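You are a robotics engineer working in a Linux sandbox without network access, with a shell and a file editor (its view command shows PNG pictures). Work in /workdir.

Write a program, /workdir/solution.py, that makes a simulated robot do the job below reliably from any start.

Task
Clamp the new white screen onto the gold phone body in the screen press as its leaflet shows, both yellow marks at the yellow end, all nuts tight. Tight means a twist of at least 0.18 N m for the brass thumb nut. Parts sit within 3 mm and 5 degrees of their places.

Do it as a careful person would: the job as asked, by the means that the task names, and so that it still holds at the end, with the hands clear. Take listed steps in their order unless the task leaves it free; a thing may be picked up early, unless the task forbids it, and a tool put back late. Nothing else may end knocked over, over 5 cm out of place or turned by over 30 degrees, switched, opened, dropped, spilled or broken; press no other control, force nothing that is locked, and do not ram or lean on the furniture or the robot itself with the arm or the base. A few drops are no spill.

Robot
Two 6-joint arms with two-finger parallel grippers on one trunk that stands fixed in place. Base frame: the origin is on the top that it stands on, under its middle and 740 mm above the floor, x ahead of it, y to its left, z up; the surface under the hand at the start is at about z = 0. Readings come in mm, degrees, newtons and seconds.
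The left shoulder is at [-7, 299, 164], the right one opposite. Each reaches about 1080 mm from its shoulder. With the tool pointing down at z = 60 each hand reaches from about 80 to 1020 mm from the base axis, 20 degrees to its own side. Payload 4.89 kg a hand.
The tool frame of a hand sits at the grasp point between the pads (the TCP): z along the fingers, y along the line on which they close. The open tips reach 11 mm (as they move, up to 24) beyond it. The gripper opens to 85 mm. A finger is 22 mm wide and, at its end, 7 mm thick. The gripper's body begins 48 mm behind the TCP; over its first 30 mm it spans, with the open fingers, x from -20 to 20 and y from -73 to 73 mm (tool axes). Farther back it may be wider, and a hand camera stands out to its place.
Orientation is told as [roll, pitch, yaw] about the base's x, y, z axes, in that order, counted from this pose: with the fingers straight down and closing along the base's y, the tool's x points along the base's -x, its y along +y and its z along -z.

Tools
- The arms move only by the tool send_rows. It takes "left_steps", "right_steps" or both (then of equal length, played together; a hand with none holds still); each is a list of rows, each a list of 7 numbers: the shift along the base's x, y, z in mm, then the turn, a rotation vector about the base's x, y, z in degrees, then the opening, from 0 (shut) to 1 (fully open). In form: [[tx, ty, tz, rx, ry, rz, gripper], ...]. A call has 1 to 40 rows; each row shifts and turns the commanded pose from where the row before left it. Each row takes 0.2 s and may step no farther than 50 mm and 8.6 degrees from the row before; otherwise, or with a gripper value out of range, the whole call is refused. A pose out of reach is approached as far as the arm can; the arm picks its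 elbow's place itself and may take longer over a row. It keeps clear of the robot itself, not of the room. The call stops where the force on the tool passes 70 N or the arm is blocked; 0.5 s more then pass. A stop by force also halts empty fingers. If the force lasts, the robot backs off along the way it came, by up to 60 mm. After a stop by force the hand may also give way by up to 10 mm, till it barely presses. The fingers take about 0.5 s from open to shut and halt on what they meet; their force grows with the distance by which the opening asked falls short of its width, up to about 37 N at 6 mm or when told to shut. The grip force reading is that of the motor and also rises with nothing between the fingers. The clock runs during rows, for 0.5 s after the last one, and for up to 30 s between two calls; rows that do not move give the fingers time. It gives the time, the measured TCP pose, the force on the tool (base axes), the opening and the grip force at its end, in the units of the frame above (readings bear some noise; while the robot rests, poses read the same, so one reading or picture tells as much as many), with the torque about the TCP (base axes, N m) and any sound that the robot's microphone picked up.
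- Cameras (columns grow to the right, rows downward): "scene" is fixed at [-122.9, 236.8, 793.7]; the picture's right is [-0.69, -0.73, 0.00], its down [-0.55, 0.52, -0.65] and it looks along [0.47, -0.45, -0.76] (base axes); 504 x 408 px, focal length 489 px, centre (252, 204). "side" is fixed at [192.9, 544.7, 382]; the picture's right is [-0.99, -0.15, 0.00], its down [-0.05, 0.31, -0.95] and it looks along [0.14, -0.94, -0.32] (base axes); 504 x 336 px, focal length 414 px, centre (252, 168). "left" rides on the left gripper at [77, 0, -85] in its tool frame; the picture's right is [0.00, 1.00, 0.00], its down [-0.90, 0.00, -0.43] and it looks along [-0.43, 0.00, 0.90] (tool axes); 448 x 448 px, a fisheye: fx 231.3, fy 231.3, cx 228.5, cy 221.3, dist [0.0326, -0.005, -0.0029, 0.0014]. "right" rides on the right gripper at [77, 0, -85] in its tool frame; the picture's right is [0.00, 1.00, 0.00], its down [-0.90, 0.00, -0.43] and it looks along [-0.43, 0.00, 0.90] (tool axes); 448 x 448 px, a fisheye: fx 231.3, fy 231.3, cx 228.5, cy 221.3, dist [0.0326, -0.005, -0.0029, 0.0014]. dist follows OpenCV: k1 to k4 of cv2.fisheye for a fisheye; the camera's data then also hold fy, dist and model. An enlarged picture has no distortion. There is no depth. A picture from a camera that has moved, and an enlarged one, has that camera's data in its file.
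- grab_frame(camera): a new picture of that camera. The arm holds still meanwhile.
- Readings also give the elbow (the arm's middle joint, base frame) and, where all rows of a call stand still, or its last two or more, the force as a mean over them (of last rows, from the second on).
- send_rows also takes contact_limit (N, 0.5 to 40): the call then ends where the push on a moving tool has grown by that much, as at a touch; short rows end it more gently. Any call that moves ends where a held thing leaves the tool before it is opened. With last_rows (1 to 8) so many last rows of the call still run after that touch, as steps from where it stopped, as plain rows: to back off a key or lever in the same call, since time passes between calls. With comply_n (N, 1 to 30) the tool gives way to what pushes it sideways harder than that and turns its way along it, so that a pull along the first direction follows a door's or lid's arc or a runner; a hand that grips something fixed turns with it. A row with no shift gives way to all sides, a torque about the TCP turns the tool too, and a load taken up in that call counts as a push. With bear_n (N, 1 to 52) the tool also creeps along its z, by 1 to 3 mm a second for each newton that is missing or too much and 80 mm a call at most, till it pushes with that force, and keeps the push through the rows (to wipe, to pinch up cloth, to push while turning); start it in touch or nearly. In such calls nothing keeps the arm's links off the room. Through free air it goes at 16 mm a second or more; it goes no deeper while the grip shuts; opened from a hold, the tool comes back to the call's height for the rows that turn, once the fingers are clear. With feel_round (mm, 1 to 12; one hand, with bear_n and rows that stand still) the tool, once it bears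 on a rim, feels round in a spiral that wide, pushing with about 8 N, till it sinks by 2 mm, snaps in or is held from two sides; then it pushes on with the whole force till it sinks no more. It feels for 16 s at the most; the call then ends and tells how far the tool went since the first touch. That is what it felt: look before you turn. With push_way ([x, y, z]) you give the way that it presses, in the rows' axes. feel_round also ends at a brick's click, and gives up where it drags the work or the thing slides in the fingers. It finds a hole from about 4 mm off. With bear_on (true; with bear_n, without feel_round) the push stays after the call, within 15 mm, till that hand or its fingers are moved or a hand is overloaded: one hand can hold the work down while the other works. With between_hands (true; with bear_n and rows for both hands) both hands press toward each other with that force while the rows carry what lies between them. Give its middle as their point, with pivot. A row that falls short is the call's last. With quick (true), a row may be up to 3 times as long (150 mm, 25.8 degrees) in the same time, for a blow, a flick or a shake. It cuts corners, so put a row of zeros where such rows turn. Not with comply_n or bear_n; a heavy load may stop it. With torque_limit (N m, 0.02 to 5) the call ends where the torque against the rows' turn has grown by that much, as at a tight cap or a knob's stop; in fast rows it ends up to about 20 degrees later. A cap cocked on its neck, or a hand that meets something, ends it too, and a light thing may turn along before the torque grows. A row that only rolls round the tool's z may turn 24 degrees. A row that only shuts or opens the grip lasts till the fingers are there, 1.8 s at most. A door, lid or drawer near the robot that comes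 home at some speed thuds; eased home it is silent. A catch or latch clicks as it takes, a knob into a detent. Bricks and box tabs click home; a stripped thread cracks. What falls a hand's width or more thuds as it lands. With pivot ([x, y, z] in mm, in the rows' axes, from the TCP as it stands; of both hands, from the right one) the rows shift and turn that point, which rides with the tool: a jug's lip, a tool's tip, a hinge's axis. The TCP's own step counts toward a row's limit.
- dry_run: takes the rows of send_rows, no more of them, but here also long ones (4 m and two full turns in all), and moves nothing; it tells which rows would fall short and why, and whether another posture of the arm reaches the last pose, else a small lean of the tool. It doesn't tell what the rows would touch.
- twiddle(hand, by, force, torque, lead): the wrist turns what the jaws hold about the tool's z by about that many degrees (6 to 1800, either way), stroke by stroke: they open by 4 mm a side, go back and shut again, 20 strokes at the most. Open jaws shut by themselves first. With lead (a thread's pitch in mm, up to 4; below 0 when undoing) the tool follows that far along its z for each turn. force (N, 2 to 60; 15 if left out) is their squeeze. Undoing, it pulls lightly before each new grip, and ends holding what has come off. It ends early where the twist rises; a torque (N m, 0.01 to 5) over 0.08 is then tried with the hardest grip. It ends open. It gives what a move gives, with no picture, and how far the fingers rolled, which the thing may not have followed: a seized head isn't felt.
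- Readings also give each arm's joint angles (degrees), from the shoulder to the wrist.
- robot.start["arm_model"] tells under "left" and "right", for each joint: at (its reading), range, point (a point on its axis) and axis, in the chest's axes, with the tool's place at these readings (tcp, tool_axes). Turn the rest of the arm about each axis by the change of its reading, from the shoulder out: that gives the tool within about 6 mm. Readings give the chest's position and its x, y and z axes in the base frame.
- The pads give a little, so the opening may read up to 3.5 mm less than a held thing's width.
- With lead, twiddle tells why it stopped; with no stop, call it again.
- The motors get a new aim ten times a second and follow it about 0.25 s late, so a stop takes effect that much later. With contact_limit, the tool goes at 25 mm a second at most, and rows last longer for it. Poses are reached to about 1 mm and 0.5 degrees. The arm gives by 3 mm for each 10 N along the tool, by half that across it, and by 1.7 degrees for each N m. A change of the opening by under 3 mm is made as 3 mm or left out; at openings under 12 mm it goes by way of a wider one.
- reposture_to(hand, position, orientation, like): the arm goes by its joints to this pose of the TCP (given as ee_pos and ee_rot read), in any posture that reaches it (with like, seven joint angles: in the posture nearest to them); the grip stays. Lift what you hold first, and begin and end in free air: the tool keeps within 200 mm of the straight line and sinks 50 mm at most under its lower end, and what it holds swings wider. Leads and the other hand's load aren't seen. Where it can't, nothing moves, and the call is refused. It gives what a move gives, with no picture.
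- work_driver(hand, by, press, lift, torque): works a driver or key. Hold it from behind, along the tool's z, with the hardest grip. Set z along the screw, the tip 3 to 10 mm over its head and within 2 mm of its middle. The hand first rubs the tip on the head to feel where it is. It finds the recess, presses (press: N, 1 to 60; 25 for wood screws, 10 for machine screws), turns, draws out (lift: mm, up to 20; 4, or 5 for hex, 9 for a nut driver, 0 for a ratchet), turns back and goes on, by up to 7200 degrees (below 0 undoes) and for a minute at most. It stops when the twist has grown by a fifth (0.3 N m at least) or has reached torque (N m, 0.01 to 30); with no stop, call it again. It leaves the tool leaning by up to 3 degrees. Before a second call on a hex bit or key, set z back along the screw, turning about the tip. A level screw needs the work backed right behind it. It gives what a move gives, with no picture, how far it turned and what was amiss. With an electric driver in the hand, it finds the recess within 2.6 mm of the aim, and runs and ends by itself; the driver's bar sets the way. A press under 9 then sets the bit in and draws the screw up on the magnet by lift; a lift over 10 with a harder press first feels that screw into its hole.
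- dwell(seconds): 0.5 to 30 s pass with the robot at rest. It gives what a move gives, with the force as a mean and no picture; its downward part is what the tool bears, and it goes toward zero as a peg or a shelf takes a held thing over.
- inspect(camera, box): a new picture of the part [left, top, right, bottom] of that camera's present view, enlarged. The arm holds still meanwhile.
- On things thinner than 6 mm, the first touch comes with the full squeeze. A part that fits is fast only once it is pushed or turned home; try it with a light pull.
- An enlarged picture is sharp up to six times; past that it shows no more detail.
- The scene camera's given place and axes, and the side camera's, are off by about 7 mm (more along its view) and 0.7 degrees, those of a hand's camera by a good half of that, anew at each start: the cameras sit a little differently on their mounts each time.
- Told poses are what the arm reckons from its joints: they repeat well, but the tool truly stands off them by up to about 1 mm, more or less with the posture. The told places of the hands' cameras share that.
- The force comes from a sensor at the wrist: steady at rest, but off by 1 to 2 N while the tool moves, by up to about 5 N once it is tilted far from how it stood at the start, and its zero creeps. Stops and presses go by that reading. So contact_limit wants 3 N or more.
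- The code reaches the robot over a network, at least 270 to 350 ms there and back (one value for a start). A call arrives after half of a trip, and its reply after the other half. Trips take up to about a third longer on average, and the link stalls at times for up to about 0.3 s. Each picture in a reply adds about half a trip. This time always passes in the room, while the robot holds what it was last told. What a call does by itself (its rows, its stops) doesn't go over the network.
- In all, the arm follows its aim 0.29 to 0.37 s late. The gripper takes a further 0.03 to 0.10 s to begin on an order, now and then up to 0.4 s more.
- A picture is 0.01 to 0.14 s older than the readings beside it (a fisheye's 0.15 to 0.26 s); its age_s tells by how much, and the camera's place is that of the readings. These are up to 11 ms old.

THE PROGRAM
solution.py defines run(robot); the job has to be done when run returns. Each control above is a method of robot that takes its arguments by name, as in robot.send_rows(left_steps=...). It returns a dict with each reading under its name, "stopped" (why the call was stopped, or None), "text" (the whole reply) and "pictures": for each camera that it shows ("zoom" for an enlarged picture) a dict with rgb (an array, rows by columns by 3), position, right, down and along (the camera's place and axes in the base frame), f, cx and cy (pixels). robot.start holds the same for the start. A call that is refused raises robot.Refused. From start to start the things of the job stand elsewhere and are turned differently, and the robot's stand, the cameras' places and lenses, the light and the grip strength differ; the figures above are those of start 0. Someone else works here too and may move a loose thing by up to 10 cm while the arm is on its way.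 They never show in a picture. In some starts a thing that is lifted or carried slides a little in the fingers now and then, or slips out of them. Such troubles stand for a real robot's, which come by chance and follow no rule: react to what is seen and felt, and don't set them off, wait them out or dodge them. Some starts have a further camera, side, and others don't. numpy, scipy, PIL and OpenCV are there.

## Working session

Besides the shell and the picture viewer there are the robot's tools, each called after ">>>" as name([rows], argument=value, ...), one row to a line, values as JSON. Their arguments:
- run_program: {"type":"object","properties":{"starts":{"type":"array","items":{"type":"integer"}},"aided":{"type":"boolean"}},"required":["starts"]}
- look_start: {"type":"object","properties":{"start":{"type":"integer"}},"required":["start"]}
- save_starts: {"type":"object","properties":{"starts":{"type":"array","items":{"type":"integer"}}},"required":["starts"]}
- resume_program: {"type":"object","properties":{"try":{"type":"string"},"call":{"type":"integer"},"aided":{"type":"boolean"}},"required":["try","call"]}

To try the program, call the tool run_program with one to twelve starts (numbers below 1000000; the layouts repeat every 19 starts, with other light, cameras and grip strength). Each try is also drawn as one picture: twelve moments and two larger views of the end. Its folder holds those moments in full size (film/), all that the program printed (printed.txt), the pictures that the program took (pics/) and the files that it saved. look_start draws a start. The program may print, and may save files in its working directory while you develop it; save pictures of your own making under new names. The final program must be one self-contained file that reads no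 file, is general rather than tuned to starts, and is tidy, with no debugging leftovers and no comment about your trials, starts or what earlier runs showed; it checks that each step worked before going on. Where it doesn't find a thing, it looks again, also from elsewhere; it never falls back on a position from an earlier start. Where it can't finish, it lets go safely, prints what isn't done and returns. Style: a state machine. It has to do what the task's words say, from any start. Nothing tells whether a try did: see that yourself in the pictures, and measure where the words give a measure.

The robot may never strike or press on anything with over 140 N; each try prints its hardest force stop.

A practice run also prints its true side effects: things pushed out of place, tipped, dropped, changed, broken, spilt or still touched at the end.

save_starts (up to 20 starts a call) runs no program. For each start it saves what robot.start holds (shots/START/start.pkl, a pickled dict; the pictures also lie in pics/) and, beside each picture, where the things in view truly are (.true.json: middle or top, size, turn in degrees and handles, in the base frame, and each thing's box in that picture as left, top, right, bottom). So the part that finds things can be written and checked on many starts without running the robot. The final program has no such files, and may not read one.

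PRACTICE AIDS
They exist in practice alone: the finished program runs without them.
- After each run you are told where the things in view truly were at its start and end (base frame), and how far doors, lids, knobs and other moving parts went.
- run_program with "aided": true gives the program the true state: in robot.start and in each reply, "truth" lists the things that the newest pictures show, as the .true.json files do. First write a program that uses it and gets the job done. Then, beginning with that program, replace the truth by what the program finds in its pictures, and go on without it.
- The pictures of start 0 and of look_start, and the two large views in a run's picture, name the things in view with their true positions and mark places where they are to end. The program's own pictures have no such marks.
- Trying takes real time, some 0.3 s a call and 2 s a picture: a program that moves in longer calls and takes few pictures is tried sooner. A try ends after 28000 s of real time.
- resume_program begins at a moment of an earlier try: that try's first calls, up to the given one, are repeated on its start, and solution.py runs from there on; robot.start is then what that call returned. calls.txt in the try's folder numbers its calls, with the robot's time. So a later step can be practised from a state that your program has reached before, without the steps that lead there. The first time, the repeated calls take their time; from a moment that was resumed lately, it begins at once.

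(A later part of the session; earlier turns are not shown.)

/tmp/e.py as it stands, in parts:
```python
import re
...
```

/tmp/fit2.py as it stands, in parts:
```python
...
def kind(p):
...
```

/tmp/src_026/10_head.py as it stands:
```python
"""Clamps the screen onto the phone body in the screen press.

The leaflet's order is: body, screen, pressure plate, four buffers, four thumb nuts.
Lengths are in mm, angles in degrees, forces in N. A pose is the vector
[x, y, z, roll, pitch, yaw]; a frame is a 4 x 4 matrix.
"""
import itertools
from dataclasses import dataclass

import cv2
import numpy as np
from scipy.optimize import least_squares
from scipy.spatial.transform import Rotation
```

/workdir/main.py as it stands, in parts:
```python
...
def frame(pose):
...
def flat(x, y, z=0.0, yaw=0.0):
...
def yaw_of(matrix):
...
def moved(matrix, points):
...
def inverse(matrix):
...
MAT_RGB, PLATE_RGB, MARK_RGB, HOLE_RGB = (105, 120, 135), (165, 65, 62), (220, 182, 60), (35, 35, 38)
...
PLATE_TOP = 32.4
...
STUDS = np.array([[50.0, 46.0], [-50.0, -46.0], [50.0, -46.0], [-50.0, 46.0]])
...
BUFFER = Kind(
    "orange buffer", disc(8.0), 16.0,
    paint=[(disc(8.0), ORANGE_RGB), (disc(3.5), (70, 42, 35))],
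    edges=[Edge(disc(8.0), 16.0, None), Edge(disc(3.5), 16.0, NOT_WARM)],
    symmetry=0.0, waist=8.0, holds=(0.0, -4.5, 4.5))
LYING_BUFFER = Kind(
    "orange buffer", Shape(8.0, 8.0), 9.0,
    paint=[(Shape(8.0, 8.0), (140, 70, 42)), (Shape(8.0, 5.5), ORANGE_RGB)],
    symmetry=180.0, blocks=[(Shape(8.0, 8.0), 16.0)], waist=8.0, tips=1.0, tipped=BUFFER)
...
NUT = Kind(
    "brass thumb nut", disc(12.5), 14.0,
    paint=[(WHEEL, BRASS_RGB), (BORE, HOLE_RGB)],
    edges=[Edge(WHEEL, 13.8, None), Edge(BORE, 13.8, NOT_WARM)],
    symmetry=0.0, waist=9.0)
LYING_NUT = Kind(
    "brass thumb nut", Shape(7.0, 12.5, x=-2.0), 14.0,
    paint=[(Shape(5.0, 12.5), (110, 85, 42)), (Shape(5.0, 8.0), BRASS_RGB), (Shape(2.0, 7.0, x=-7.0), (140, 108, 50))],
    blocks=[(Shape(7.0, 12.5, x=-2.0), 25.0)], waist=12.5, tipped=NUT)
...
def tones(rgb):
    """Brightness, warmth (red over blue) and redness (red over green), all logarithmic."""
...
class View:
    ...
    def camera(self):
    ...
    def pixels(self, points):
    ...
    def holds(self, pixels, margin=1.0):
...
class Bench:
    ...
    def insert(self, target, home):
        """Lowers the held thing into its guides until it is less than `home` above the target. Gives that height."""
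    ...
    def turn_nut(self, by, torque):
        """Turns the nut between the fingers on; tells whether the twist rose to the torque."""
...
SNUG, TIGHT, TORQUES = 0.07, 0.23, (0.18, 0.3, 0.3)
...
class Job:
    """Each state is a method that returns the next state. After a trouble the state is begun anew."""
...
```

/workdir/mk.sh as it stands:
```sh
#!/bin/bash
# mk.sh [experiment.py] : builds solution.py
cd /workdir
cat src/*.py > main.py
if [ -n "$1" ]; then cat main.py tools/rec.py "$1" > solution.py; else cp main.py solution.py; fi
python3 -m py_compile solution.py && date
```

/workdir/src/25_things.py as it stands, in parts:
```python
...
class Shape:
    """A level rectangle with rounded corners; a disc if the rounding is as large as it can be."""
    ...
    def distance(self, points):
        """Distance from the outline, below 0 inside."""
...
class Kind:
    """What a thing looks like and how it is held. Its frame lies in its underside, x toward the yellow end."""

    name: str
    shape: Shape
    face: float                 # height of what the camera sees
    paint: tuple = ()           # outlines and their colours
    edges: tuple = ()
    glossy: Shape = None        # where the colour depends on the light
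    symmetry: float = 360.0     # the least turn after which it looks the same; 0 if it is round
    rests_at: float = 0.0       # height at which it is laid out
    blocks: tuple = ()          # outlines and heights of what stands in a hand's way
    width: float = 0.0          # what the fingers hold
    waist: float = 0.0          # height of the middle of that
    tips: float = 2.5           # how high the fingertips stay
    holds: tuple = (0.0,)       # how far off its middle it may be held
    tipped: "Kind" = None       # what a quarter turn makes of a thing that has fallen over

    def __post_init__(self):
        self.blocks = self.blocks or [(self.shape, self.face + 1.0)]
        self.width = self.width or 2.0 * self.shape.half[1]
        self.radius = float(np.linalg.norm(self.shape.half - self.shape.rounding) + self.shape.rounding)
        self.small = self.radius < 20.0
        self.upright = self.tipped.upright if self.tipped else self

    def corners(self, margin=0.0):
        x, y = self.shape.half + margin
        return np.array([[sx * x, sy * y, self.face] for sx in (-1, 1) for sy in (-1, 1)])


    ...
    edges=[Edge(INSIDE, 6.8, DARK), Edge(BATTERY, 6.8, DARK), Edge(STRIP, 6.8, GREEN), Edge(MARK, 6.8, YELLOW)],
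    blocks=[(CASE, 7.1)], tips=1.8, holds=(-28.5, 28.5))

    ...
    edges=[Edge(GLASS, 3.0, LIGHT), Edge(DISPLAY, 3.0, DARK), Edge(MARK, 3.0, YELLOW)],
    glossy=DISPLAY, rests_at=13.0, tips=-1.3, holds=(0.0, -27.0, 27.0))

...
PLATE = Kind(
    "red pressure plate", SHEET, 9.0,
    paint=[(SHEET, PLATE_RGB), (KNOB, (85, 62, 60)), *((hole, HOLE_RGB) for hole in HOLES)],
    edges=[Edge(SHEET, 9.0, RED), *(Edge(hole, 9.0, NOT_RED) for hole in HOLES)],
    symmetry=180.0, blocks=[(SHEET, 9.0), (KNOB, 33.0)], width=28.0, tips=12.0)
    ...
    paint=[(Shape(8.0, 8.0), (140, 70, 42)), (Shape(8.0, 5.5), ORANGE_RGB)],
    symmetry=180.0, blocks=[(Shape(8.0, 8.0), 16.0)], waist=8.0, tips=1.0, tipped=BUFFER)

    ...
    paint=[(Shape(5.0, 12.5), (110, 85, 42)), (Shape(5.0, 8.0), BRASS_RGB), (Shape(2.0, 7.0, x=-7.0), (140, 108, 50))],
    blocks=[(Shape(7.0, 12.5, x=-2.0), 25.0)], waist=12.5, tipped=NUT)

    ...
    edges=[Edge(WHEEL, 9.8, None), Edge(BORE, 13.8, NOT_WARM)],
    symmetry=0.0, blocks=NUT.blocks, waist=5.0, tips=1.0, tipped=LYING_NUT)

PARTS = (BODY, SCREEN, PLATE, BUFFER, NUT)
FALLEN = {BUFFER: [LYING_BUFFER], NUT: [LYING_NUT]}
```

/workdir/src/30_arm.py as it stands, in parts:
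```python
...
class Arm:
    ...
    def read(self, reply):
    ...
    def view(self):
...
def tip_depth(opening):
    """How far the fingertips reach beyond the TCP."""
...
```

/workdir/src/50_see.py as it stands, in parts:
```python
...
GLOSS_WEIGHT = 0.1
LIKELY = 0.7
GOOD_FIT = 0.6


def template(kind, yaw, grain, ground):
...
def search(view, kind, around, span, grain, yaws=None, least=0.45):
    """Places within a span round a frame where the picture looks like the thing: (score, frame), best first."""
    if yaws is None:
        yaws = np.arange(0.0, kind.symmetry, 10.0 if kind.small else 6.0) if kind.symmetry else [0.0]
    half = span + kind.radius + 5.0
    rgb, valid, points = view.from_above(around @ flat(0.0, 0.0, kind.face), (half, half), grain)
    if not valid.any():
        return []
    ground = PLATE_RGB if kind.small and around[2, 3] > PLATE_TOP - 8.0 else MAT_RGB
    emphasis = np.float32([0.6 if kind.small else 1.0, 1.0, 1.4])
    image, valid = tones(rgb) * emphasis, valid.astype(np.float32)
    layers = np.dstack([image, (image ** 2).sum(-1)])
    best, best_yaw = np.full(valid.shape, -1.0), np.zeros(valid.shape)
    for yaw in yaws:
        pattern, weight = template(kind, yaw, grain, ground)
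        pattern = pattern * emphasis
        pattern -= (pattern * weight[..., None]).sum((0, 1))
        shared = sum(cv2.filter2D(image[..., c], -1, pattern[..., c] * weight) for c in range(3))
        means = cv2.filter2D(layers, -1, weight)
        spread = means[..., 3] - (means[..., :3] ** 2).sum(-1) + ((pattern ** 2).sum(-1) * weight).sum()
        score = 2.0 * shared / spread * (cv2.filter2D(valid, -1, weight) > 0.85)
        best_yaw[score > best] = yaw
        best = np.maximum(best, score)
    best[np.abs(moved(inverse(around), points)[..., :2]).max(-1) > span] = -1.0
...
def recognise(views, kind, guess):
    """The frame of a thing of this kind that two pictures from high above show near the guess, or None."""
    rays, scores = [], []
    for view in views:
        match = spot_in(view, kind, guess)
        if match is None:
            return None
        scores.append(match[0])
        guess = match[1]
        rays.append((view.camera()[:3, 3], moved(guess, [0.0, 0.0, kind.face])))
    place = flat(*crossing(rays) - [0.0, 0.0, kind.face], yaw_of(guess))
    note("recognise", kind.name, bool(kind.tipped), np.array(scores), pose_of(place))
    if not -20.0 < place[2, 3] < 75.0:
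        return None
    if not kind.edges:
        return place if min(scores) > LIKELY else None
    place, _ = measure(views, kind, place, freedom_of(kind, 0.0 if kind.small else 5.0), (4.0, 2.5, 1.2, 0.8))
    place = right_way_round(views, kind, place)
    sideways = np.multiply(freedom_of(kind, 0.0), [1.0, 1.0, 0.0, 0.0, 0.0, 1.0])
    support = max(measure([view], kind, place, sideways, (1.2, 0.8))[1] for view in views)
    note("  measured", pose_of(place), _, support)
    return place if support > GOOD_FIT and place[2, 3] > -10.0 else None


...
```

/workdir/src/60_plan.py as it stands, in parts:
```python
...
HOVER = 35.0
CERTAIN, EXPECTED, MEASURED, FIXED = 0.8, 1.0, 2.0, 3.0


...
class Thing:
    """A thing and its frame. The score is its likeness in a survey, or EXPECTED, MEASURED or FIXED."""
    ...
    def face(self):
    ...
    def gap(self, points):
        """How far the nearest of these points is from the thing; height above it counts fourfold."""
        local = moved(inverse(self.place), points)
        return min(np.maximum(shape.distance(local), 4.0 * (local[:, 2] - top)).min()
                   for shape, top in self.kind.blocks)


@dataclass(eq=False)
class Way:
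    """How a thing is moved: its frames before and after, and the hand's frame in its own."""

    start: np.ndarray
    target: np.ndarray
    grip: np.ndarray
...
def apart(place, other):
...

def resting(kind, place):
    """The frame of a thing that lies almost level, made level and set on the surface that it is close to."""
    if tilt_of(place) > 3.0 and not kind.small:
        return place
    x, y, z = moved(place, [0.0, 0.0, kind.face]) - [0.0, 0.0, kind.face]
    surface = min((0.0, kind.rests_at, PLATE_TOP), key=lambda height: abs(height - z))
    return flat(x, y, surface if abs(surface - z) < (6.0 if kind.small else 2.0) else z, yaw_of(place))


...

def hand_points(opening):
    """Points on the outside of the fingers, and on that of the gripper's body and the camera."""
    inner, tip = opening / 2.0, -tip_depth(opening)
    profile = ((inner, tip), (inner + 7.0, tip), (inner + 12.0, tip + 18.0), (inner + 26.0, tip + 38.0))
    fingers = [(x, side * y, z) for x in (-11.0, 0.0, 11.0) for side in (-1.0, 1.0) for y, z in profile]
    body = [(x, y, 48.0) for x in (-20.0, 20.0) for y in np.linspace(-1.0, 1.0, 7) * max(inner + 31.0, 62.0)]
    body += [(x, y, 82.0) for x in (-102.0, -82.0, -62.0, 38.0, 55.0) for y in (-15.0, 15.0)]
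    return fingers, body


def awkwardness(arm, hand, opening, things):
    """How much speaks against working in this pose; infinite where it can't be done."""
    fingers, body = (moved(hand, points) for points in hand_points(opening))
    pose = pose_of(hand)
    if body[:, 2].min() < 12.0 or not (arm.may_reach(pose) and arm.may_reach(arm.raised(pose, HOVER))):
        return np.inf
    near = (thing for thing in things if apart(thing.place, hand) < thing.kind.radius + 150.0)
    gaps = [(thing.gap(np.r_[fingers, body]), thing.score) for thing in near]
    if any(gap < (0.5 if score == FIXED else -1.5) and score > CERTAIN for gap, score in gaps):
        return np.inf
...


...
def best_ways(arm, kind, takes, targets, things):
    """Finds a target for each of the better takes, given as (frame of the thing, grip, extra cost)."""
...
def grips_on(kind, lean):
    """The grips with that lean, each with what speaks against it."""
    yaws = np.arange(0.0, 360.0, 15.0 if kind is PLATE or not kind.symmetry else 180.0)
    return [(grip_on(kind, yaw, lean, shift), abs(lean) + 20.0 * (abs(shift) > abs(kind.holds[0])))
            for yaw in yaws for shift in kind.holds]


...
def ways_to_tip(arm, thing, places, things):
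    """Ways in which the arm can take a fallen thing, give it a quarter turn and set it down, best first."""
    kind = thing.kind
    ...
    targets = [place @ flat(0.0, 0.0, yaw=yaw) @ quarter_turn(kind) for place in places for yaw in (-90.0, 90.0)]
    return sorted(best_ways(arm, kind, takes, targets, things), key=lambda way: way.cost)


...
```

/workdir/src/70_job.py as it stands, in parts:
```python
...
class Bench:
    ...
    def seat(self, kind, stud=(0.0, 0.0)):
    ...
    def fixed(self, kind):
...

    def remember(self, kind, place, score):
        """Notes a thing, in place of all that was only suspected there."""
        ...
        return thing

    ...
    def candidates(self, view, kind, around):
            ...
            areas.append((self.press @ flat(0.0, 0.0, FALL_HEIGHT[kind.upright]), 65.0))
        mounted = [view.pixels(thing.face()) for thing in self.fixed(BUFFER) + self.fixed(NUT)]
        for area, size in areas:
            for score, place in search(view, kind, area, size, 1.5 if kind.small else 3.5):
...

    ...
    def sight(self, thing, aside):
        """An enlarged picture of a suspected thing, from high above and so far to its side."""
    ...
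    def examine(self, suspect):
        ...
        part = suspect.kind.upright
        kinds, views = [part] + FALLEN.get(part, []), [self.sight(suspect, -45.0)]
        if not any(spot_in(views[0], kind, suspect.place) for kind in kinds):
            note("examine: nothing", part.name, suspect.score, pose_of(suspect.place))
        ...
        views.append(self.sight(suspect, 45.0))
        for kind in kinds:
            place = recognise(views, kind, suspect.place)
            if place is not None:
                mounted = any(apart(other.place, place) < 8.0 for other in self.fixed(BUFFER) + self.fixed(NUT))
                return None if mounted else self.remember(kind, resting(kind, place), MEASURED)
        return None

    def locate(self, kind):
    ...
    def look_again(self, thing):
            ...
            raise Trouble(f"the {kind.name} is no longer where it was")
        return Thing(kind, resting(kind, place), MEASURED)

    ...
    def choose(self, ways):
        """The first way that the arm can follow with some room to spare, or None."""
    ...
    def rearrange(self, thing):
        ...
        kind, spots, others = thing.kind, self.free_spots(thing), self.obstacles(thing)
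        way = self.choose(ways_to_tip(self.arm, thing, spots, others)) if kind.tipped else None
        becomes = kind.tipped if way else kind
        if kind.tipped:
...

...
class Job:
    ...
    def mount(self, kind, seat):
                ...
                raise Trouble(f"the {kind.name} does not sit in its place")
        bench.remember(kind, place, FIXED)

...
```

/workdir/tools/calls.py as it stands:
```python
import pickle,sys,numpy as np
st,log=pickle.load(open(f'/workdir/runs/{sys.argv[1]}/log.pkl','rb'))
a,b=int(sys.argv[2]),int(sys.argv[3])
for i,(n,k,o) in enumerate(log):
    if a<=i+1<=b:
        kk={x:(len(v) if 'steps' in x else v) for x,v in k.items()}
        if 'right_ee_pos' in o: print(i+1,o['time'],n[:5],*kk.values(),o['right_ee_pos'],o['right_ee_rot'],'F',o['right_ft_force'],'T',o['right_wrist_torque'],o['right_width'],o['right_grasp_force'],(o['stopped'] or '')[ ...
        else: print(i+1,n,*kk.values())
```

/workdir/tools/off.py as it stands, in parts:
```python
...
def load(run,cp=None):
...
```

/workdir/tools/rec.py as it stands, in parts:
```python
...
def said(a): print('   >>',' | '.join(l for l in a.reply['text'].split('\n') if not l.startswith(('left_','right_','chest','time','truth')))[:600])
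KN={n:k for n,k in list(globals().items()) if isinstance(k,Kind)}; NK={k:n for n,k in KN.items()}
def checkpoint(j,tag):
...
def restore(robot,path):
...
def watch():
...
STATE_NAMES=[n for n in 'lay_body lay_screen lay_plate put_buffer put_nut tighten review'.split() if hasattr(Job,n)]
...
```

```bash
cd /workdir && sed -n '/call 515/,/call 601/p' runs/028_start2/notes.txt | cut -c1-150; python3 tools/calls.py 028_start2 594 599 | cut -c1-170;  sed -n '/call 351/,/call 402/p' runs/028_start2/notes.txt | cut -c1-150; echo; sed -n '/call 878/,/call 1023/p' runs/028_start17/notes.txt | cut -c1-150;  sed -n '/call 528/,/call 573/p' runs/028_start7/notes.txt | cut -c1-150
```

```text
== put_buffer call 515 t 1011.6
recognise orange buffer True [0.71, 0.69] [360.67, -70.64, 29.09, 0.0, 0.0, -109.92]
seen nut:0.91@347,-308 nut:0.89@219,-442 nut:0.88@270,-399 nut:0.86@441,-318
seen nut:0.89@443,-317 nut:0.88@347,-307 nut:0.87@270,-398 nut:0.85@221,-441 bufferL:0.75@361,-73 nut:0.67@358,-40
seen nut:0.90@442,-316 nut:0.89@348,-307 nut:0.87@272,-399 nut:0.86@220,-441 bufferL:0.74@359,-73 nut:0.69@358,-40
examine: nothing orange buffer 0.62 [217.85, -439.08, 0.0, 0.0, 0.0, 5.0]
seen nut:0.91@347,-307 nut:0.89@270,-399 nut:0.87@218,-443 nut:0.85@441,-318
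examine: nothing orange buffer 0.58 [270.36, -394.9, 0.0, 0.0, 0.0, 55.0]
examine: nothing orange buffer 0.58 [347.61, -305.13, 0.0, 0.0, 0.0, 165.0]
recognise orange buffer False [0.58, 0.57] [297.54, 10.33, 18.52, 0.0, 0.0, 88.0]
  measured [300.47, 13.43, 8.02, 0.0, 0.0, 88.0] 0.4 0.43
recognise orange buffer True [0.6, 0.59] [297.53, 9.46, 26.19, 0.0, 0.0, -102.0]
recognise orange buffer False [0.55, 0.55] [299.8, -90.81, 13.77, 0.0, 0.0, 68.0]
  measured [300.18, -90.22, 11.21, 0.0, 0.0, 68.0] 0.38 0.42
recognise orange buffer True [0.57, 0.59] [300.38, -90.39, 17.7, 0.0, 0.0, -92.0]
examine: nothing orange buffer 0.52 [439.73, -319.21, 0.0, 0.0, 0.0, 95.0]
put buffer: no orange buffer is to be seen
== put_buffer call 575 t 1133.8
  look orange buffer False [-1.5, -0.94, -13.95, -16.19, 16.58, 0.0] 0.31
  look orange buffer False [8.77, 3.73, 0.95, 15.42, -24.48, -0.0] 0.3
  look orange buffer False [4.53, -15.47, 23.23, -34.28, -6.37, 0.0] 0.3
seen nut:0.90@347,-307 nut:0.89@443,-317 nut:0.88@272,-398 nut:0.86@221,-439 bufferL:0.70@359,-73 nut:0.66@358,-40
recognise orange buffer True [0.72, 0.7] [360.08, -71.94, 33.04, 0.0, 0.0, -109.92]
rearrange orange buffer True True 25.82
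put buffer: the fingers met something on their way down
== put_buffer call 601 t 1189.9
594 dry_run 10
595 1178.4 send_ 7 [365.6, -59.6, 114.8] [-0.3, 55.2, 69.7] F [0.7, -0.9, 1.2] T [0.16, 0.0, -0.1] 25.9 0.0  
596 1180.5 send_ 6 7.0 [365.3, -59.7, 91.6] [-0.3, 55.1, 69.7] F [0.7, -1.2, 1.5] T [0.22, 0.01, -0.08] 25.9 0.1  
597 1181.7 send_ 1 [365.3, -59.7, 91.7] [-0.3, 55.1, 69.7] F [0.9, -1.4, 1.5] T [0.24, 0.02, -0.11] 25.9 0.1  
598 1184.3 send_ 9 7.0 [365.3, -59.5, 67.6] [-0.1, 55.1, 69.8] F [0.6, -1.4, 2.4] T [0.13, 0.03, -0.06] 25.9 0.1 stopped in row 9 (right hand): the force on the tool chan
599 1186.0 send_ 4 [365.3, -59.5, 67.6] [-0.3, 55.1, 69.7] F [0.7, -1.2, 2.1] T [0.18, 0.0, -0.08] 25.9 0.0  
== put_buffer call 351 t 689.4
  look orange buffer False [2.39, -9.19, 7.97, -30.19, -12.67, 0.0] 0.32
  look orange buffer False [1.57, -4.63, -9.1, -10.35, 10.06, 0.0] 0.27
  look orange buffer False [-2.98, -5.5, -2.61, -25.39, 11.26, 0.0] 0.25
seen bufferL:0.93@224,-313 bufferL:0.90@271,-125 buffer:0.89@428,-361 nut:0.89@443,-317 nut:0.87@346,-305 nut:0.87@271,-399 nut:0.85@220,-441 nut:0.76
recognise orange buffer False [0.82, 0.82] [223.44, -313.34, -4.94, 0.0, 0.0, 102.0]
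  measured [223.69, -313.23, -0.76, 0.0, 0.0, 102.0] 0.39 0.42
recognise orange buffer True [0.96, 0.96] [223.67, -313.19, 2.14, 0.0, 0.0, 102.0]
rearrange orange buffer True True 5.39
  take orange buffer [220.5, -299.2, 24.2, 0.2, 54.8, 102.2] [0.12, 0.35, -0.31, -0.2, 0.2, -0.2] w 14.8 15.3 [1.7, 0.0, 0.3]
  staged [-0.02, 0.21, 4.16, -0.06, 0.3, 0.16]
recognise orange buffer False [0.94, 0.95] [394.68, -407.97, -3.52, 0.0, 0.0, -88.0]
  measured [394.91, -407.86, 0.18, 0.0, 0.0, -88.0] 1.0 1.0
  look orange buffer False [0.0, 0.0, 0.0, 0.0, 0.0, -0.0] 0.0
put buffer: the orange buffer is no longer where it was
== put_buffer call 402 t 796.6

== put_nut call 878 t 1940.1
seen nut:0.75@383,-19 nut:0.67@358,-38
recognise brass thumb nut False [0.67, 0.63] [383.75, -18.01, 29.83, 0.0, 0.0, -0.17]
  measured [383.92, -17.9, 29.51, 0.0, 0.0, -0.17] 0.77 0.79
  look brass thumb nut False [0.55, 0.94, -3.98, -0.12, -0.04, -0.0] 0.61
  look brass thumb nut True [0.63, 0.99, -0.13, -0.07, -0.09, -0.0] 0.87
rearrange brass thumb nut True True 9.17
  look brass thumb nut True [-0.14, -0.0, -0.1, -0.16, 0.23, -0.0] 0.85
put nut: the fingers met something on their way down
== put_nut call 903 t 1994.5
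  look brass thumb nut False [8.01, -7.57, 21.86, -16.1, -51.0, -0.0] 0.3
  look brass thumb nut False [1.39, 10.57, 6.38, 41.22, -7.67, 0.0] 0.31
  look brass thumb nut False [7.67, 3.05, 22.03, 32.55, -30.06, -0.0] 0.19
seen nut:0.75@383,-19 nutL:0.69@433,-23 nutL:0.66@432,-58
recognise brass thumb nut False [0.65, 0.62] [383.92, -17.84, 30.35, 0.0, 0.0, -0.17]
  measured [383.98, -17.8, 30.19, 0.0, 0.0, -0.17] 0.75 0.79
  look brass thumb nut False [0.43, 0.82, -4.09, 0.28, 0.06, -0.0] 0.63
  look brass thumb nut True [0.52, 0.82, -0.27, 0.18, -0.06, -0.0] 0.88
rearrange brass thumb nut True True 22.06
  look brass thumb nut True [-0.51, -0.56, 0.57, -0.16, 1.79, -0.0] 0.87
put nut: the fingers met something on their way down
== put_nut call 935 t 2066.8
  look brass thumb nut False [8.77, -6.52, 12.87, -18.84, -44.03, -0.0] 0.33
  look brass thumb nut False [4.37, 8.89, -12.34, 35.13, 1.58, -0.0] 0.31
  look brass thumb nut False [5.91, 7.39, 5.13, 34.5, -35.14, 0.0] 0.25
seen
seen nut:0.77@383,-19 nut:0.66@358,-38
recognise brass thumb nut False [0.67, 0.63] [386.15, -15.49, 23.04, 0.0, 0.0, -0.17]
  measured [385.36, -16.41, 26.19, 0.0, 0.0, -0.17] 0.76 0.79
rearrange brass thumb nut False False None
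drag [55.43, -32.0]
recognise brass thumb nut False [0.76, 0.76] [456.15, -37.04, -2.48, 0.0, 0.0, -0.17]
  measured [454.78, -37.41, 0.79, 0.0, 0.0, -0.17] 0.43 0.44
recognise brass thumb nut True [0.66, 0.66] [458.32, -37.26, 0.0, 0.0, 0.0, 179.83]
seen nut:0.76@455,-39 nut:0.68@359,-40
recognise brass thumb nut False [0.75, 0.75] [455.54, -37.6, 0.0, 0.0, 0.0, 58.0]
  measured [453.93, -37.42, 2.48, 0.0, 0.0, 58.0] 0.42 0.46
recognise brass thumb nut True [0.65, 0.65] [458.44, -36.93, -0.0, 0.0, 0.0, 178.0]
seen nutL:0.70@457,-37
seen nut:0.76@455,-38 nut:0.67@358,-38
recognise brass thumb nut False [0.55, 0.55] [357.56, -40.03, 39.37, 0.0, 0.0, -0.17]
  measured [357.23, -40.68, 43.72, 0.0, 0.0, -0.17] 0.64 0.64
  look brass thumb nut False [-3.44, 2.85, 3.48, -0.95, 5.67, 0.0] 0.61
  look brass thumb nut True [-2.96, 2.8, 7.27, -1.52, 5.78, -0.0] 0.63
  take brass thumb nut [355.3, -37.8, 73.8, 0.2, 0.1, -45.1] [-0.11, 0.21, -0.28, -0.2, -0.1, -0.07] w 26.6 31.2 [1.2, 0.6, -1.0]
put nut: the right arm did not arrive (stopped in row 4 (right hand): the held thing left the tool; the commanded pose is now the measured one)
== put_nut call 1023 t 2285.1
== put_buffer call 528 t 1031.7
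  look orange buffer False [-2.89, 7.24, 6.17, 25.85, 13.1, 0.0] 0.33
  look orange buffer False [-3.86, -6.42, 7.69, -26.17, 6.58, -0.0] 0.36
  look orange buffer False [11.13, -0.64, 30.05, 26.57, -38.64, 0.0] 0.31
seen nut:0.89@236,-318 nut:0.88@367,-358 nut:0.87@248,-377 nut:0.87@469,-343 buffer:0.79@301,-219 bufferL:0.79@171,-421 nut:0.67@357,-38 nut:0.67@173,
recognise orange buffer False [0.89, 0.89] [302.15, -219.62, 3.49, 0.0, 0.0, 58.0]
  measured [301.91, -219.6, 5.86, 0.0, 0.0, 58.0] 1.0 1.0
rearrange orange buffer False False None
drag [0.0, 40.0]
recognise orange buffer False [0.8, 0.79] [300.94, -204.98, -0.79, 0.0, 0.0, 58.0]
  measured [300.95, -204.95, 3.21, 0.0, 0.0, 58.0] 0.39 0.38
recognise orange buffer True [0.93, 0.92] [301.25, -204.92, 5.15, 0.0, 0.0, 98.0]
rearrange orange buffer True False None
drag [0.0, 24.0]
recognise orange buffer False [0.68, 0.68] [302.03, -200.29, -11.11, 0.0, 0.0, 98.0]
  measured [301.65, -201.55, -3.19, 0.0, 0.0, 98.0] 0.38 0.43
recognise orange buffer True [0.8, 0.81] [301.61, -198.55, 0.0, 0.0, 0.0, -92.0]
rearrange orange buffer True False 40.86
put buffer: the fingers met something on their way down
== put_buffer call 573 t 1144.4
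```

```bash
cd /workdir && python3 - <<'EOF'
def sub(path, old, new, count=1):
    s=open(path).read(); assert old in s, (path, old); open(path,'w').write(s.replace(old,new,count))
S='src/50_see.py'
sub(S,'''    ground = PLATE_RGB if kind.small and around[2, 3] > PLATE_TOP - 8.0 else MAT_RGB
    emphasis = np.float32([0.6 if kind.small else 1.0, 1.0, 1.4])
    image, valid = tones(rgb) * emphasis, valid.astype(np.float32)
''','''    ground, emphasis = MAT_RGB, np.diag(np.float32([0.6 if kind.small else 1.0, 1.0, 1.4]))
    if kind.small and around[2, 3] > PLATE_TOP - 8.0:
        ground, emphasis = PLATE_RGB, ON_PLATE
    image, valid = tones(rgb) @ emphasis, valid.astype(np.float32)
''')
sub(S,'pattern = pattern * emphasis','pattern = pattern @ emphasis')
sub(S,'GOOD_FIT = 0.6\n','GOOD_FIT = 0.6\nON_PLATE = np.float32([[0.3, 0.0, 0.0], [0.0, 1.0, 0.0], [0.0, -1.0, 0.0]])     # neither plate nor knob is yellowish\n')
EOF
./mk.sh; cat > /tmp/t.py <<'EOF'
import sys; sys.path.insert(0,'/workdir/tools')
from off import *
cases=[('028_start0',651,790,(376,-25),[NUT,LYING_NUT]),('028_start1',639,780,(398,-11),[NUT,LYING_NUT]),('028_start2',515,700,(359,-71),[BUFFER,LYING_BUFFER]),('028_start18',637,760,(374,-26),[BUFFER,LYING_BUFFER]),('028_start17',878,960,(383,-18),[NUT,LYING_NUT])]
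mixes={'old':np.diag([.6,1,1.4]),'y':[[0,0,0],[0,1,0],[0,-1,0]],'y+.15':[[.15,0,0],[0,1,0],[0,-1,0]],'y+.3':[[.3,0,0],[0,1,0],[0,-1,0]],'y.6':[[.15,0,0],[0,1,0],[0,-.6,0]]}
studs=STUDS+[356,-40]
for run,a,b,xy,kinds in cases:
    st,log,arms,V=load(run); V=[v for v in V if a<=v.call<=b and v.hand[2,3]>300 and v.holds(v.pixels(np.array([[*xy,44.]])),8).all()]
    F=[v for v in V if v.lens.get('model')=='fisheye'][:6]; Z=[v for v in V if v.lens.get('model')!='fisheye'][:2]
    print(run,len(F),len(Z))
    for name,m in mixes.items():
        M.ON_PLATE=np.float32(m); line=[]
        for k in kinds:
            t=[];f=0
            for v in F+Z:
                R=search(v,k,flat(356,-40,PLATE_TOP),65,1.5 if v in F else .7,least=.2)
                t.append(max([s for s,p in R if np.hypot(*(p[:2,3]-xy))<7]+[0]))
                mp=[v.pixels(np.array([*s,z])) for s in studs for z in(48,62)]
                f=max([f]+[s for s,p in R if np.hypot(*(p[:2,3]-xy))>15 and np.abs(p[:2,3]-studs).max(1).min()>18 and p[0,3]<412])
            line.append(' '.join(f'{100*x:2.0f}' for x in t)+f' false {100*f:.0f}')
        print('  ',name.ljust(6),' || '.join(line))
EOF
python3 /tmp/t.py
```

```text
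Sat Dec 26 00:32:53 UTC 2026
028_start0 6 2
   old    47 44  0 29  0  0 38 38 false 60 || 66 65  0 20  0 29 50 49 false 54
   y      73 74  0  0 67 66 80 81 false 68 || 79 79 55 55 79 88 73 72 false 73
   y+.15  73 74  0  0 67 64 80 80 false 66 || 78 79 55 55 78 86 71 71 false 72
   y+.3   73 72  0  0 66 60 78 79 false 62 || 76 76 54 54 76 81 67 67 false 70
   y.6    56  0  0  0  0  0 52 55 false 57 || 78 56  0 59 74  0 63 64 false 71
028_start1 6 2
   old    55 65  0 35  0 43 54 53 false 67 || 60 48 28 22 25 53 55 51 false 53
   y      69 68  0 76 45 56 89 87 false 33 || 80 72 68 74 82 70 70 70 false 74
   y+.15  69 68  0 76 45 55 89 86 false 33 || 79 72 66 74 81 69 69 69 false 73
   y+.3   66 67  0 75 43 53 87 84 false 33 || 76 70 63 72 80 66 67 66 false 70
   y.6    56 53  0 64  0 46 73 73 false 40 || 78 71 69 73  0 69 68 68 false 67
028_start2 6 2
   old     0 38  0  0 52 36 45 42 false 25 || 34 56 39 47 75 54 71 68 false 0
   y      81 75 56 44 80 84 71 73 false 55 || 89 84 72 69 89 91 86 89 false 26
   y+.15  78 73 50 40 78 81 69 72 false 55 || 88 83 70 67 88 89 86 89 false 26
   y+.3   71 66 38 37 74 74 66 67 false 53 || 84 79 64 64 86 84 84 86 false 26
   y.6    71 66 44 51 70 73 62 64 false 50 || 88 81 70 63 86 90 83 85 false 62
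028_start18 6 0
   old     0  0  0  0  0  0 false 22 ||  0  0  0  0  0  0 false 0
   y      53 64 50 50 31 69 false 64 || 65 79  0  0 72 83 false 41
   y+.15  52 63 47 48 29 69 false 62 || 62 77  0  0 69 82 false 40
   y+.3   48 59 42 42 25 69 false 57 || 55 73  0  0 63 77 false 31
   y.6     0 48 52 52 52 49 false 54 ||  0 64  0  0 62 71 false 49
028_start17 6 2
   old    58 75 68 74 73 53 67 63 false 67 || 60 66 63 64 65 28 51 49 false 57
   y      70 79  0 78 76  0 87 87 false 71 || 71 72 73 72 72 72 74 74 false 76
   y+.15  68 78  0 77 75  0 86 85 false 70 || 70 72 72 71 71 71 72 72 false 75
   y+.3   65 76 67 75 73  0 83 81 false 66 || 67 70 70 69 69 69 68 66 false 73
   y.6    51 63  0 61 61 21 63 62 false 66 || 65 70 69 69 68 67 64 57 false 69
```

```bash
cd /workdir && python3 - <<'EOF'
def sub(path, old, new, count=1):
    s=open(path).read(); assert old in s, (path, old); open(path,'w').write(s.replace(old,new,count))
J='src/70_job.py'; T='src/25_things.py'; A='src/30_arm.py'; P='src/60_plan.py'; S='src/50_see.py'
sub(S,'''ON_PLATE = np.float32([[0.3, 0.0, 0.0], [0.0, 1.0, 0.0], [0.0, -1.0, 0.0]])     # neither plate nor knob is yellowish''',
'''YELLOWNESS = np.float32([[0.15, 0.0, 0.0], [0.0, 1.0, 0.0], [0.0, -1.0, 0.0]])''')
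sub(S,'ground, emphasis = PLATE_RGB, ON_PLATE','ground, emphasis = PLATE_RGB, YELLOWNESS')
sub('src/10_head.py','from dataclasses import dataclass','from dataclasses import dataclass, replace')
sub(T,'''    tipped: "Kind" = None       # what a quarter turn makes of a thing that has fallen over
''','''    grip_turn: float = 15.0     # the turn from one way of holding it to the next
    upright: "Kind" = None      # the part that this is another stance of
    tipped: "Kind" = None       # what a quarter turn makes of a thing that has fallen over
''')
sub(T,'self.upright = self.tipped.upright if self.tipped else self','self.upright = self.upright or self')
sub(T,'holds=(-28.5, 28.5))','holds=(-28.5, 28.5), grip_turn=180.0)')
sub(T,'holds=(0.0, -27.0, 27.0))','holds=(0.0, -27.0, 27.0), grip_turn=180.0)')
sub(T,'''    symmetry=180.0, blocks=[(Shape(8.0, 8.0), 16.0)], waist=8.0, tips=1.0, tipped=BUFFER)''',
'''    symmetry=180.0, blocks=[(Shape(8.0, 8.0), 16.0)], waist=8.0, tips=1.0, holds=BUFFER.holds, grip_turn=90.0,
    upright=BUFFER, tipped=BUFFER)''')
sub(T,'waist=12.5, tipped=NUT)','waist=12.5, grip_turn=180.0, upright=NUT, tipped=NUT)')
sub(T,'tips=1.0, tipped=LYING_NUT)','tips=1.0, upright=NUT, tipped=LYING_NUT)')
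sub(T,'FALLEN = {BUFFER: [LYING_BUFFER], NUT: [LYING_NUT]}\n','''FALLEN = {BUFFER: [LYING_BUFFER], NUT: [LYING_NUT]}
LEANING = {part: [replace(part, edges=(), tips=1.5)] for part in FALLEN}

''')

sub(P,'''                   for shape, top in self.kind.blocks)

''','''                   for shape, top in self.kind.blocks)

    def top_at(self, point):
        """How high the thing reaches above the table at that point."""
        local = moved(inverse(self.place), point)
        tops = [self.place[2, 3] + top for shape, top in self.kind.blocks if shape.distance(local) < 2.0]
        return max(tops, default=0.0)

''')
sub(P,'''def resting(kind, place):
    """The frame of a thing that lies almost level, made level and set on the surface that it is close to."""''',
'''def resting(kind, place, floor):
    """The frame of a thing that lies almost level, made level and set on the surface that it is close to."""''')
sub(P,'min((0.0, kind.rests_at, PLATE_TOP), key','min((floor, max(floor, kind.rests_at)), key')
sub(P,'(6.0 if kind.small else 2.0)','(8.0 if kind.small else 2.0)')
s=open(P).read()
a=s.index('def hand_points'); b=s.index('def awkwardness')
s=s[:a]+'''def hand_points(opening):
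    """Points on the fingers, and on the gripper's body and the camera."""
    inner, tip = opening / 2.0, -tip_depth(opening)
    fingers = [(x, side * y, tip + rise) for rise in (0.0, 6.0, 12.0, 18.0, 28.0, 38.0, 50.0)
               for y in (inner, inner + np.interp(rise, [0.0, 18.0, 38.0], [7.0, 12.0, 26.0]))
               for x in (-11.0, -4.0, 4.0, 11.0) for side in (-1.0, 1.0)]
    body = [(x, y, z) for x in (-20.0, 20.0) for y in np.linspace(-1.0, 1.0, 11) * max(inner + 31.0, 62.0)
            for z in (48.0, 65.0)]
    body += [(x, y, 82.0) for x in (-102.0, -82.0, -62.0, 38.0, 55.0) for y in (-15.0, 0.0, 15.0)]
    return fingers, body


'''+s[b:]
open(P,'w').write(s)
sub(P,'''    yaws = np.arange(0.0, 360.0, 15.0 if kind is PLATE or not kind.symmetry else 180.0)
''','')
sub(P,'for yaw in yaws for shift in kind.holds]','for yaw in np.arange(0.0, 360.0, kind.grip_turn) for shift in kind.holds]')
sub(P,'''    return sorted(best_ways(arm, kind, takes, targets, things), key=lambda way: way.cost)''',
'''    return sorted((way for way in best_ways(arm, kind, takes, targets, things) if way.cost < 35.0),
                  key=lambda way: way.cost)''')

sub(S,'''    """The frame of a thing of this kind that two pictures from high above show near the guess, or None."""''',
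'''    """How well two pictures from high above show a thing of this kind near the guess (0: not), and its frame."""''')
sub(S,'''        if match is None:
            return None
''','''        if match is None:
            return 0.0, None
''')
sub(S,'''    if not -20.0 < place[2, 3] < 75.0:
        return None
    if not kind.edges:
        return place if min(scores) > LIKELY else None
''','''    if not -20.0 < place[2, 3] < 75.0:
        return 0.0, None
    if not kind.edges:
        return min(scores) * (min(scores) > LIKELY), place
''')
sub(S,'''    return place if support > GOOD_FIT and place[2, 3] > -10.0 else None''','''    return EXPECTED * (support > GOOD_FIT and min(scores) > 0.55), place''')
sub(P,'''CERTAIN, EXPECTED, MEASURED, FIXED = 0.8, 1.0, 2.0, 3.0\n''','')
sub(S,'LIKELY = 0.7\n','LIKELY, CERTAIN, EXPECTED, MEASURED, FIXED = 0.7, 0.8, 1.0, 2.0, 3.0\n')

sub(J,'''        kinds, views = [part] + FALLEN.get(part, []), [self.sight(suspect, -45.0)]
''','''        kinds, views = [part] + FALLEN.get(part, []) + LEANING.get(part, []), [self.sight(suspect, -45.0)]
''')
sub(J,'''        for kind in kinds:
            place = recognise(views, kind, suspect.place)
            if place is not None:
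                mounted = any(apart(other.place, place) < 8.0 for other in self.fixed(BUFFER) + self.fixed(NUT))
                return None if mounted else self.remember(kind, resting(kind, place), MEASURED)
        return None
''','''        likeness, place, kind = max(((*recognise(views, kind, suspect.place), kind) for kind in kinds),
                                    key=lambda entry: entry[0])
        if not likeness or place[2, 3] < self.floor(place) - 10.0:
            return None
        return self.remember(kind, resting(kind, place, self.floor(place)), MEASURED)
''')
sub(J,'return Thing(kind, resting(kind, place), MEASURED)','return Thing(kind, resting(kind, place, self.floor(place)), MEASURED)')
sub(J,'''    def remember(self''','''    def floor(self, place):
        """The height of the surface on which a thing lies there."""
        return max(thing.top_at(place[:3, 3]) for thing in self.things if thing.score == FIXED)

    def remember(self''')
sub(J,'''        mounted = [view.pixels(thing.face()) for thing in self.fixed(BUFFER) + self.fixed(NUT)]
''','''        mounted = [view.pixels(point) for thing in self.fixed(BUFFER) + self.fixed(NUT)
                   for point in (thing.face(), thing.place[:3, 3])]
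''')
sub(J,'''        bench.remember(kind, place, FIXED)''','''        bench.remember(kind, flat(*place[:2, 3], seat[2, 3], yaw_of(place)), FIXED)''')
sub(J,'''        way = self.choose(ways_to_tip(self.arm, thing, spots, others)) if kind.tipped else None
''','''        on_table = thing.place[2, 3] < 2.0
        way = self.choose(ways_to_tip(self.arm, thing, spots, others)) if kind.tipped and on_table else None
''')
sub('tools/rec.py',"NK={k:n for n,k in KN.items()}","KN.update(LEANING_NUT=LEANING[NUT][0],LEANING_BUFFER=LEANING[BUFFER][0]); NK={k:n for n,k in KN.items()}")
EOF
sed -n '/^def recognise/,/^def fit_near/p' src/50_see.py; ./mk.sh; time python3 tools/plan_all.py $(seq 0 18) | sed 's/ nut:0\/[01]//g; s/ buf:0\/[45]//g; s/ pla:0\/1//'
```

```text
def recognise(views, kind, guess):
    """How well two pictures from high above show a thing of this kind near the guess (0: not), and its frame."""
    rays, scores = [], []
    for view in views:
        match = spot_in(view, kind, guess)
        if match is None:
            return 0.0, None
        scores.append(match[0])
        guess = match[1]
        rays.append((view.camera()[:3, 3], moved(guess, [0.0, 0.0, kind.face])))
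    place = flat(*crossing(rays) - [0.0, 0.0, kind.face], yaw_of(guess))
    note("recognise", kind.name, bool(kind.tipped), np.array(scores), pose_of(place))
    if not -20.0 < place[2, 3] < 75.0:
        return 0.0, None
    if not kind.edges:
        return min(scores) * (min(scores) > LIKELY), place
    place, _ = measure(views, kind, place, freedom_of(kind, 0.0 if kind.small else 5.0), (4.0, 2.5, 1.2, 0.8))
    place = right_way_round(views, kind, place)
    sideways = np.multiply(freedom_of(kind, 0.0), [1.0, 1.0, 0.0, 0.0, 0.0, 1.0])
    support = max(measure([view], kind, place, sideways, (1.2, 0.8))[1] for view in views)
    note("  measured", pose_of(place), _, support)
    return EXPECTED * (support > GOOD_FIT and min(scores) > 0.55), place


def fit_near(view, kind, guess, reach):
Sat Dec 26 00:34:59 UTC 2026
0 bod:0/19 scr:0/21 buf:22/27 buf:8/12 buf:0/2 buf:15/20 nutS:8/8 3.7
1 bod:0/18 scr:8/28 buf:0/2 buf:0/2 buf:30/34 nutS:15/16 2.5
2 bod:0/21 scr:8/28 buf:0/2 buf:22/26 buf:0/2 buf:0/3 nutS:30/30 nutS:15/15 4.3
3 bod:0/20 scr:0/20 buf:0/2 buf:15/20 buf:15/20 buf:0/2 2.7
4 bod:0/17 scr:8/28 buf:0/2 buf:0/2 bufS:45/46 buf:0/2 nutS:8/8 4.4
5 bod:0/21 scr:0/22 buf:0/24 buf:0/2 buf:8/12 nutS:8/8 nutS:22/22 nutS:8/8 6.3
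6 bod:-15/31 scr:30/51 buf:15/20 buf:0/2 buf:0/2 buf:0/2 nutS:8/9 2.6
7 bod:0/16 scr:0/21 bufS:38/39 buf:15/19 buf:0/2 buf:0/2 nutS:15/15 nutS:15/16 4.2
8 bod:15/32 scr:22/42 buf:0/2 buf:0/2 buf:0/21 buf:0/2 nutS:8/9 nutS:30/30 nutS:8/8 5.2
9 bod:0/31 scr:0/21 bufS:38/39 buf:15/20 bufS:38/39 buf:0/2 nutS:8/8 4.6
10 bod:0/16 scr:8/280 buf:0/2 buf:0/3 buf:8/12 3.4
11 bod:0/17 scr:0/20 buf:0/2 buf:8/12 buf:22/27 buf:0/2 nutS:15/15 nutS:8/8 4.2
12 bod:0/19 scr:15/36 pla:30/31 buf:0/2 buf:0/2 buf:0/2 buf:0/2 2.2
13 bod:0/18 scr:0/20 buf:0/2 buf:30/34 buf:0/2 buf:0/2 2.6
14 bod:0/20 scr:0/21 pla:8/8 buf:0/2 buf:0/2 buf:0/2 buf:15/19 2.6
15 bod:0/17 scr:0/20 buf:15/19 buf:0/2 buf:30/35 buf:30/35 3.1
16 bod:0/18 scr:15/35 buf:0/2 buf:0/2 buf:30/34 buf:30/55 2.8
17 bod:0/17 scr:0/21 buf:0/2 buf:30/35 buf:0/2 buf:0/2 nutS:15/15 nutS:22/23 nutS:8/8 4.5
18 bod:0/21 scr:8/28 buf:0/2 buf:22/26 bufS:38/39 buf:0/2 nutS:15/15 4.4
real	1m11.215s
user	1m10.610s
sys	0m0.128s
```

```bash
cd /workdir && cat > tools/resume.py <<'EOF'
import glob,re
def exp(robot):
    """goes on from the checkpoint that fits the resumed moment, for STATES successful states"""
    t=robot.start['time']; pos=np.array(robot.start['right_ee_pos']); best=None
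    for f in glob.glob('/workdir/runs/0*/notes.txt'):
        for name,call,tt in re.findall(r'== (\w+) call (\d+) t ([\d.]+)',open(f).read()):
            cp=f.split('/')[-2]+f'/cp_{call}.pkl'
            if abs(float(tt)-t)<0.6 and np.abs(pickle.load(open('/workdir/runs/'+cp,'rb'))[0]['pose'][:3]-pos).max()<1: best=(name,cp)
    print(best); watch(); j=restore(robot,best[1]); done=[0]
    def run_down(self,seat): self.bench.turn_nut(360.0,SNUG)
    Job.run_down=run_down
    for n in STATE_NAMES:
        def w(f):
            import functools
            @functools.wraps(f)
            def g(self):
                nxt=f(self); done[0]+=1
                if done[0]>=STATES or nxt is None or nxt.__name__=='tighten': print('ok'); return None
                return nxt
            return g
        setattr(Job,n,w(getattr(Job,n)))
    first=getattr(j,best[0]); j.make_room=first
    out=open('notes.txt','w'); real=sys.stdout; sys.stdout=out
    try: j.run()
    except Exception: traceback.print_exc(file=out)
    sys.stdout=real; out.close()
    print(*[l[:110].rstrip()+'\n' for l in open('notes.txt') if not l.startswith((' ','==','examine','seen','press','recog'))][-14:],sep='',end='')
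EOF
(cat tools/resume.py; echo "STATES=1") > /tmp/e.py; ./mk.sh /tmp/e.py
```

```text
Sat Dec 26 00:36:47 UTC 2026
```

>>> resume_program(try="028_start0", call=651, aided=true)

```text
start 0: the program ran to its end; ended at 1660 s after 130 calls; force stops 0; side effects: none; picture: runs/030_start0/film.png
truly, at the start (base frame, mm): gold phone body middle [184.0, -25.0, 4.0], turned 69.0 degrees; new white screen middle [262.0, -216.0, 15.0], turned -102.0 degrees; red pressure plate middle [445.0, -241.0, 17.0], turned -3.0 degrees; orange buffer middle [113.0, -260.0, 8.0], turned 50.0 degrees; orange buffer middle [301.0, -443.0, 8.0], turned -139.0 degrees; orange buffer middle [499.0, -448.0, 8.0], turned -133.0 degrees; orange buffer middle [198.0, -284.0, 8.0], turned -59.0 degrees; brass thumb nut middle [275.0, -348.0, 7.0], turned 87.0 degrees; brass thumb nut middle [371.0, -421.0, 7.0], turned 67.0 degrees; brass thumb nut middle [348.0, -336.0, 7.0], turned 21.0 degrees; brass thumb nut middle [427.0, -385.0, 7.0], turned -118.0 degrees; screen press leaflet middle [619.0, -195.0, 133.0], turned -90.0 degrees; folded orange t-shirt middle [270.0, -712.0, 29.0], turned -89.0 degrees; folded orange t-shirt middle [277.0, -709.0, 9.0], turned -91.0 degrees; rear housing middle [356.0, 220.0, 14.0], turned -90.0 degrees; bar phone leaflet middle [620.0, 365.0, 133.0], turned -90.0 degrees
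truly, at the end (base frame, mm): gold phone body middle [357.0, -40.0, 18.0], turned -90.0 degrees; new white screen middle [356.0, -40.0, 22.0], turned -91.0 degrees; red pressure plate middle [356.0, -40.0, 40.0], turned 90.0 degrees; orange buffer middle [406.0, -86.0, 40.0], turned 14.0 degrees; orange buffer middle [306.0, -87.0, 40.0], turned -71.0 degrees; orange buffer middle [407.0, 6.0, 40.0], turned -87.0 degrees; orange buffer middle [306.0, 7.0, 40.0], turned -35.0 degrees; brass thumb nut middle [306.0, -86.0, 60.0], turned 142.0 degrees; brass thumb nut middle [306.0, 6.0, 60.0], turned 100.0 degrees; brass thumb nut middle [406.0, 6.0, 60.0], turned 53.0 degrees; brass thumb nut middle [406.0, -86.0, 60.0], turned -105.0 degrees; rear housing middle [356.0, 220.0, 14.0], turned -90.0 degrees; screen rest middle [262.0, -216.0, 7.0], turned -102.0 degrees; bar phone leaflet middle [620.0, 365.0, 133.0], turned -90.0 degrees; number keypad middle [416.0, 505.0, 3.0], turned -90.0 degrees; steel inner frame middle [416.0, 345.0, 4.0], turned -90.0 degrees
('put_nut', '028_start0/cp_651.pkl')
rearrange brass thumb nut True False 5.97
rearrange brass thumb nut True True 4.61
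rearrange brass thumb nut True False 5.31
rearrange brass thumb nut True True 29.54
ok
```

>>> resume_program(try="028_start1", call=639, aided=true)

```text
start 1: the program ran to its end; ended at 1565 s after 83 calls; force stops 0; side effects: none; picture: runs/031_start1/film.png
truly, at the start (base frame, mm): gold phone body middle [200.0, -84.0, 4.0], turned -109.0 degrees; new white screen middle [259.0, -292.0, 15.0], turned -89.0 degrees; red pressure plate middle [436.0, -238.0, 17.0], turned -6.0 degrees; orange buffer middle [324.0, -206.0, 8.0], turned 16.0 degrees; orange buffer middle [397.0, -343.0, 8.0], turned 137.0 degrees; orange buffer middle [154.0, -311.0, 8.0], turned 162.0 degrees; orange buffer middle [425.0, -129.0, 8.0], turned -67.0 degrees; brass thumb nut middle [319.0, -371.0, 7.0], turned 108.0 degrees; brass thumb nut middle [247.0, -448.0, 7.0], turned 4.0 degrees; brass thumb nut middle [461.0, -389.0, 7.0], turned 13.0 degrees; brass thumb nut middle [379.0, -452.0, 7.0], turned -102.0 degrees; screen press leaflet middle [619.0, -195.0, 133.0], turned -90.0 degrees; folded orange t-shirt middle [270.0, -712.0, 29.0], turned -89.0 degrees; folded orange t-shirt middle [277.0, -709.0, 9.0], turned -91.0 degrees; rear housing middle [356.0, 220.0, 14.0], turned -90.0 degrees; screen rest middle [259.0, -292.0, 7.0], turned -89.0 degrees
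truly, at the end (base frame, mm): gold phone body middle [357.0, -40.0, 18.0], turned -90.0 degrees; new white screen middle [357.0, -40.0, 22.0], turned -90.0 degrees; red pressure plate middle [356.0, -39.0, 40.0], turned 90.0 degrees; orange buffer middle [307.0, -86.0, 40.0], turned 35.0 degrees; orange buffer middle [406.0, 7.0, 40.0], turned -178.0 degrees; orange buffer middle [306.0, 6.0, 40.0], turned 114.0 degrees; orange buffer middle [405.0, -85.0, 40.0], turned -128.0 degrees; brass thumb nut middle [306.0, -86.0, 60.0], turned 162.0 degrees; brass thumb nut middle [406.0, -86.0, 60.0], turned 54.0 degrees; brass thumb nut middle [406.0, 6.0, 60.0], turned 47.0 degrees; brass thumb nut middle [306.0, 6.0, 60.0], turned -68.0 degrees; rear housing middle [356.0, 220.0, 14.0], turned -90.0 degrees; bar phone leaflet middle [620.0, 365.0, 133.0], turned -90.0 degrees; steel inner frame middle [416.0, 345.0, 4.0], turned -90.0 degrees; number keypad middle [416.0, 505.0, 3.0], turned -90.0 degrees; call key strip middle [346.0, 505.0, 3.0], turned -90.0 degrees
('put_nut', '028_start1/cp_639.pkl')
put nut: the nut has slid in the fingers
ok
```

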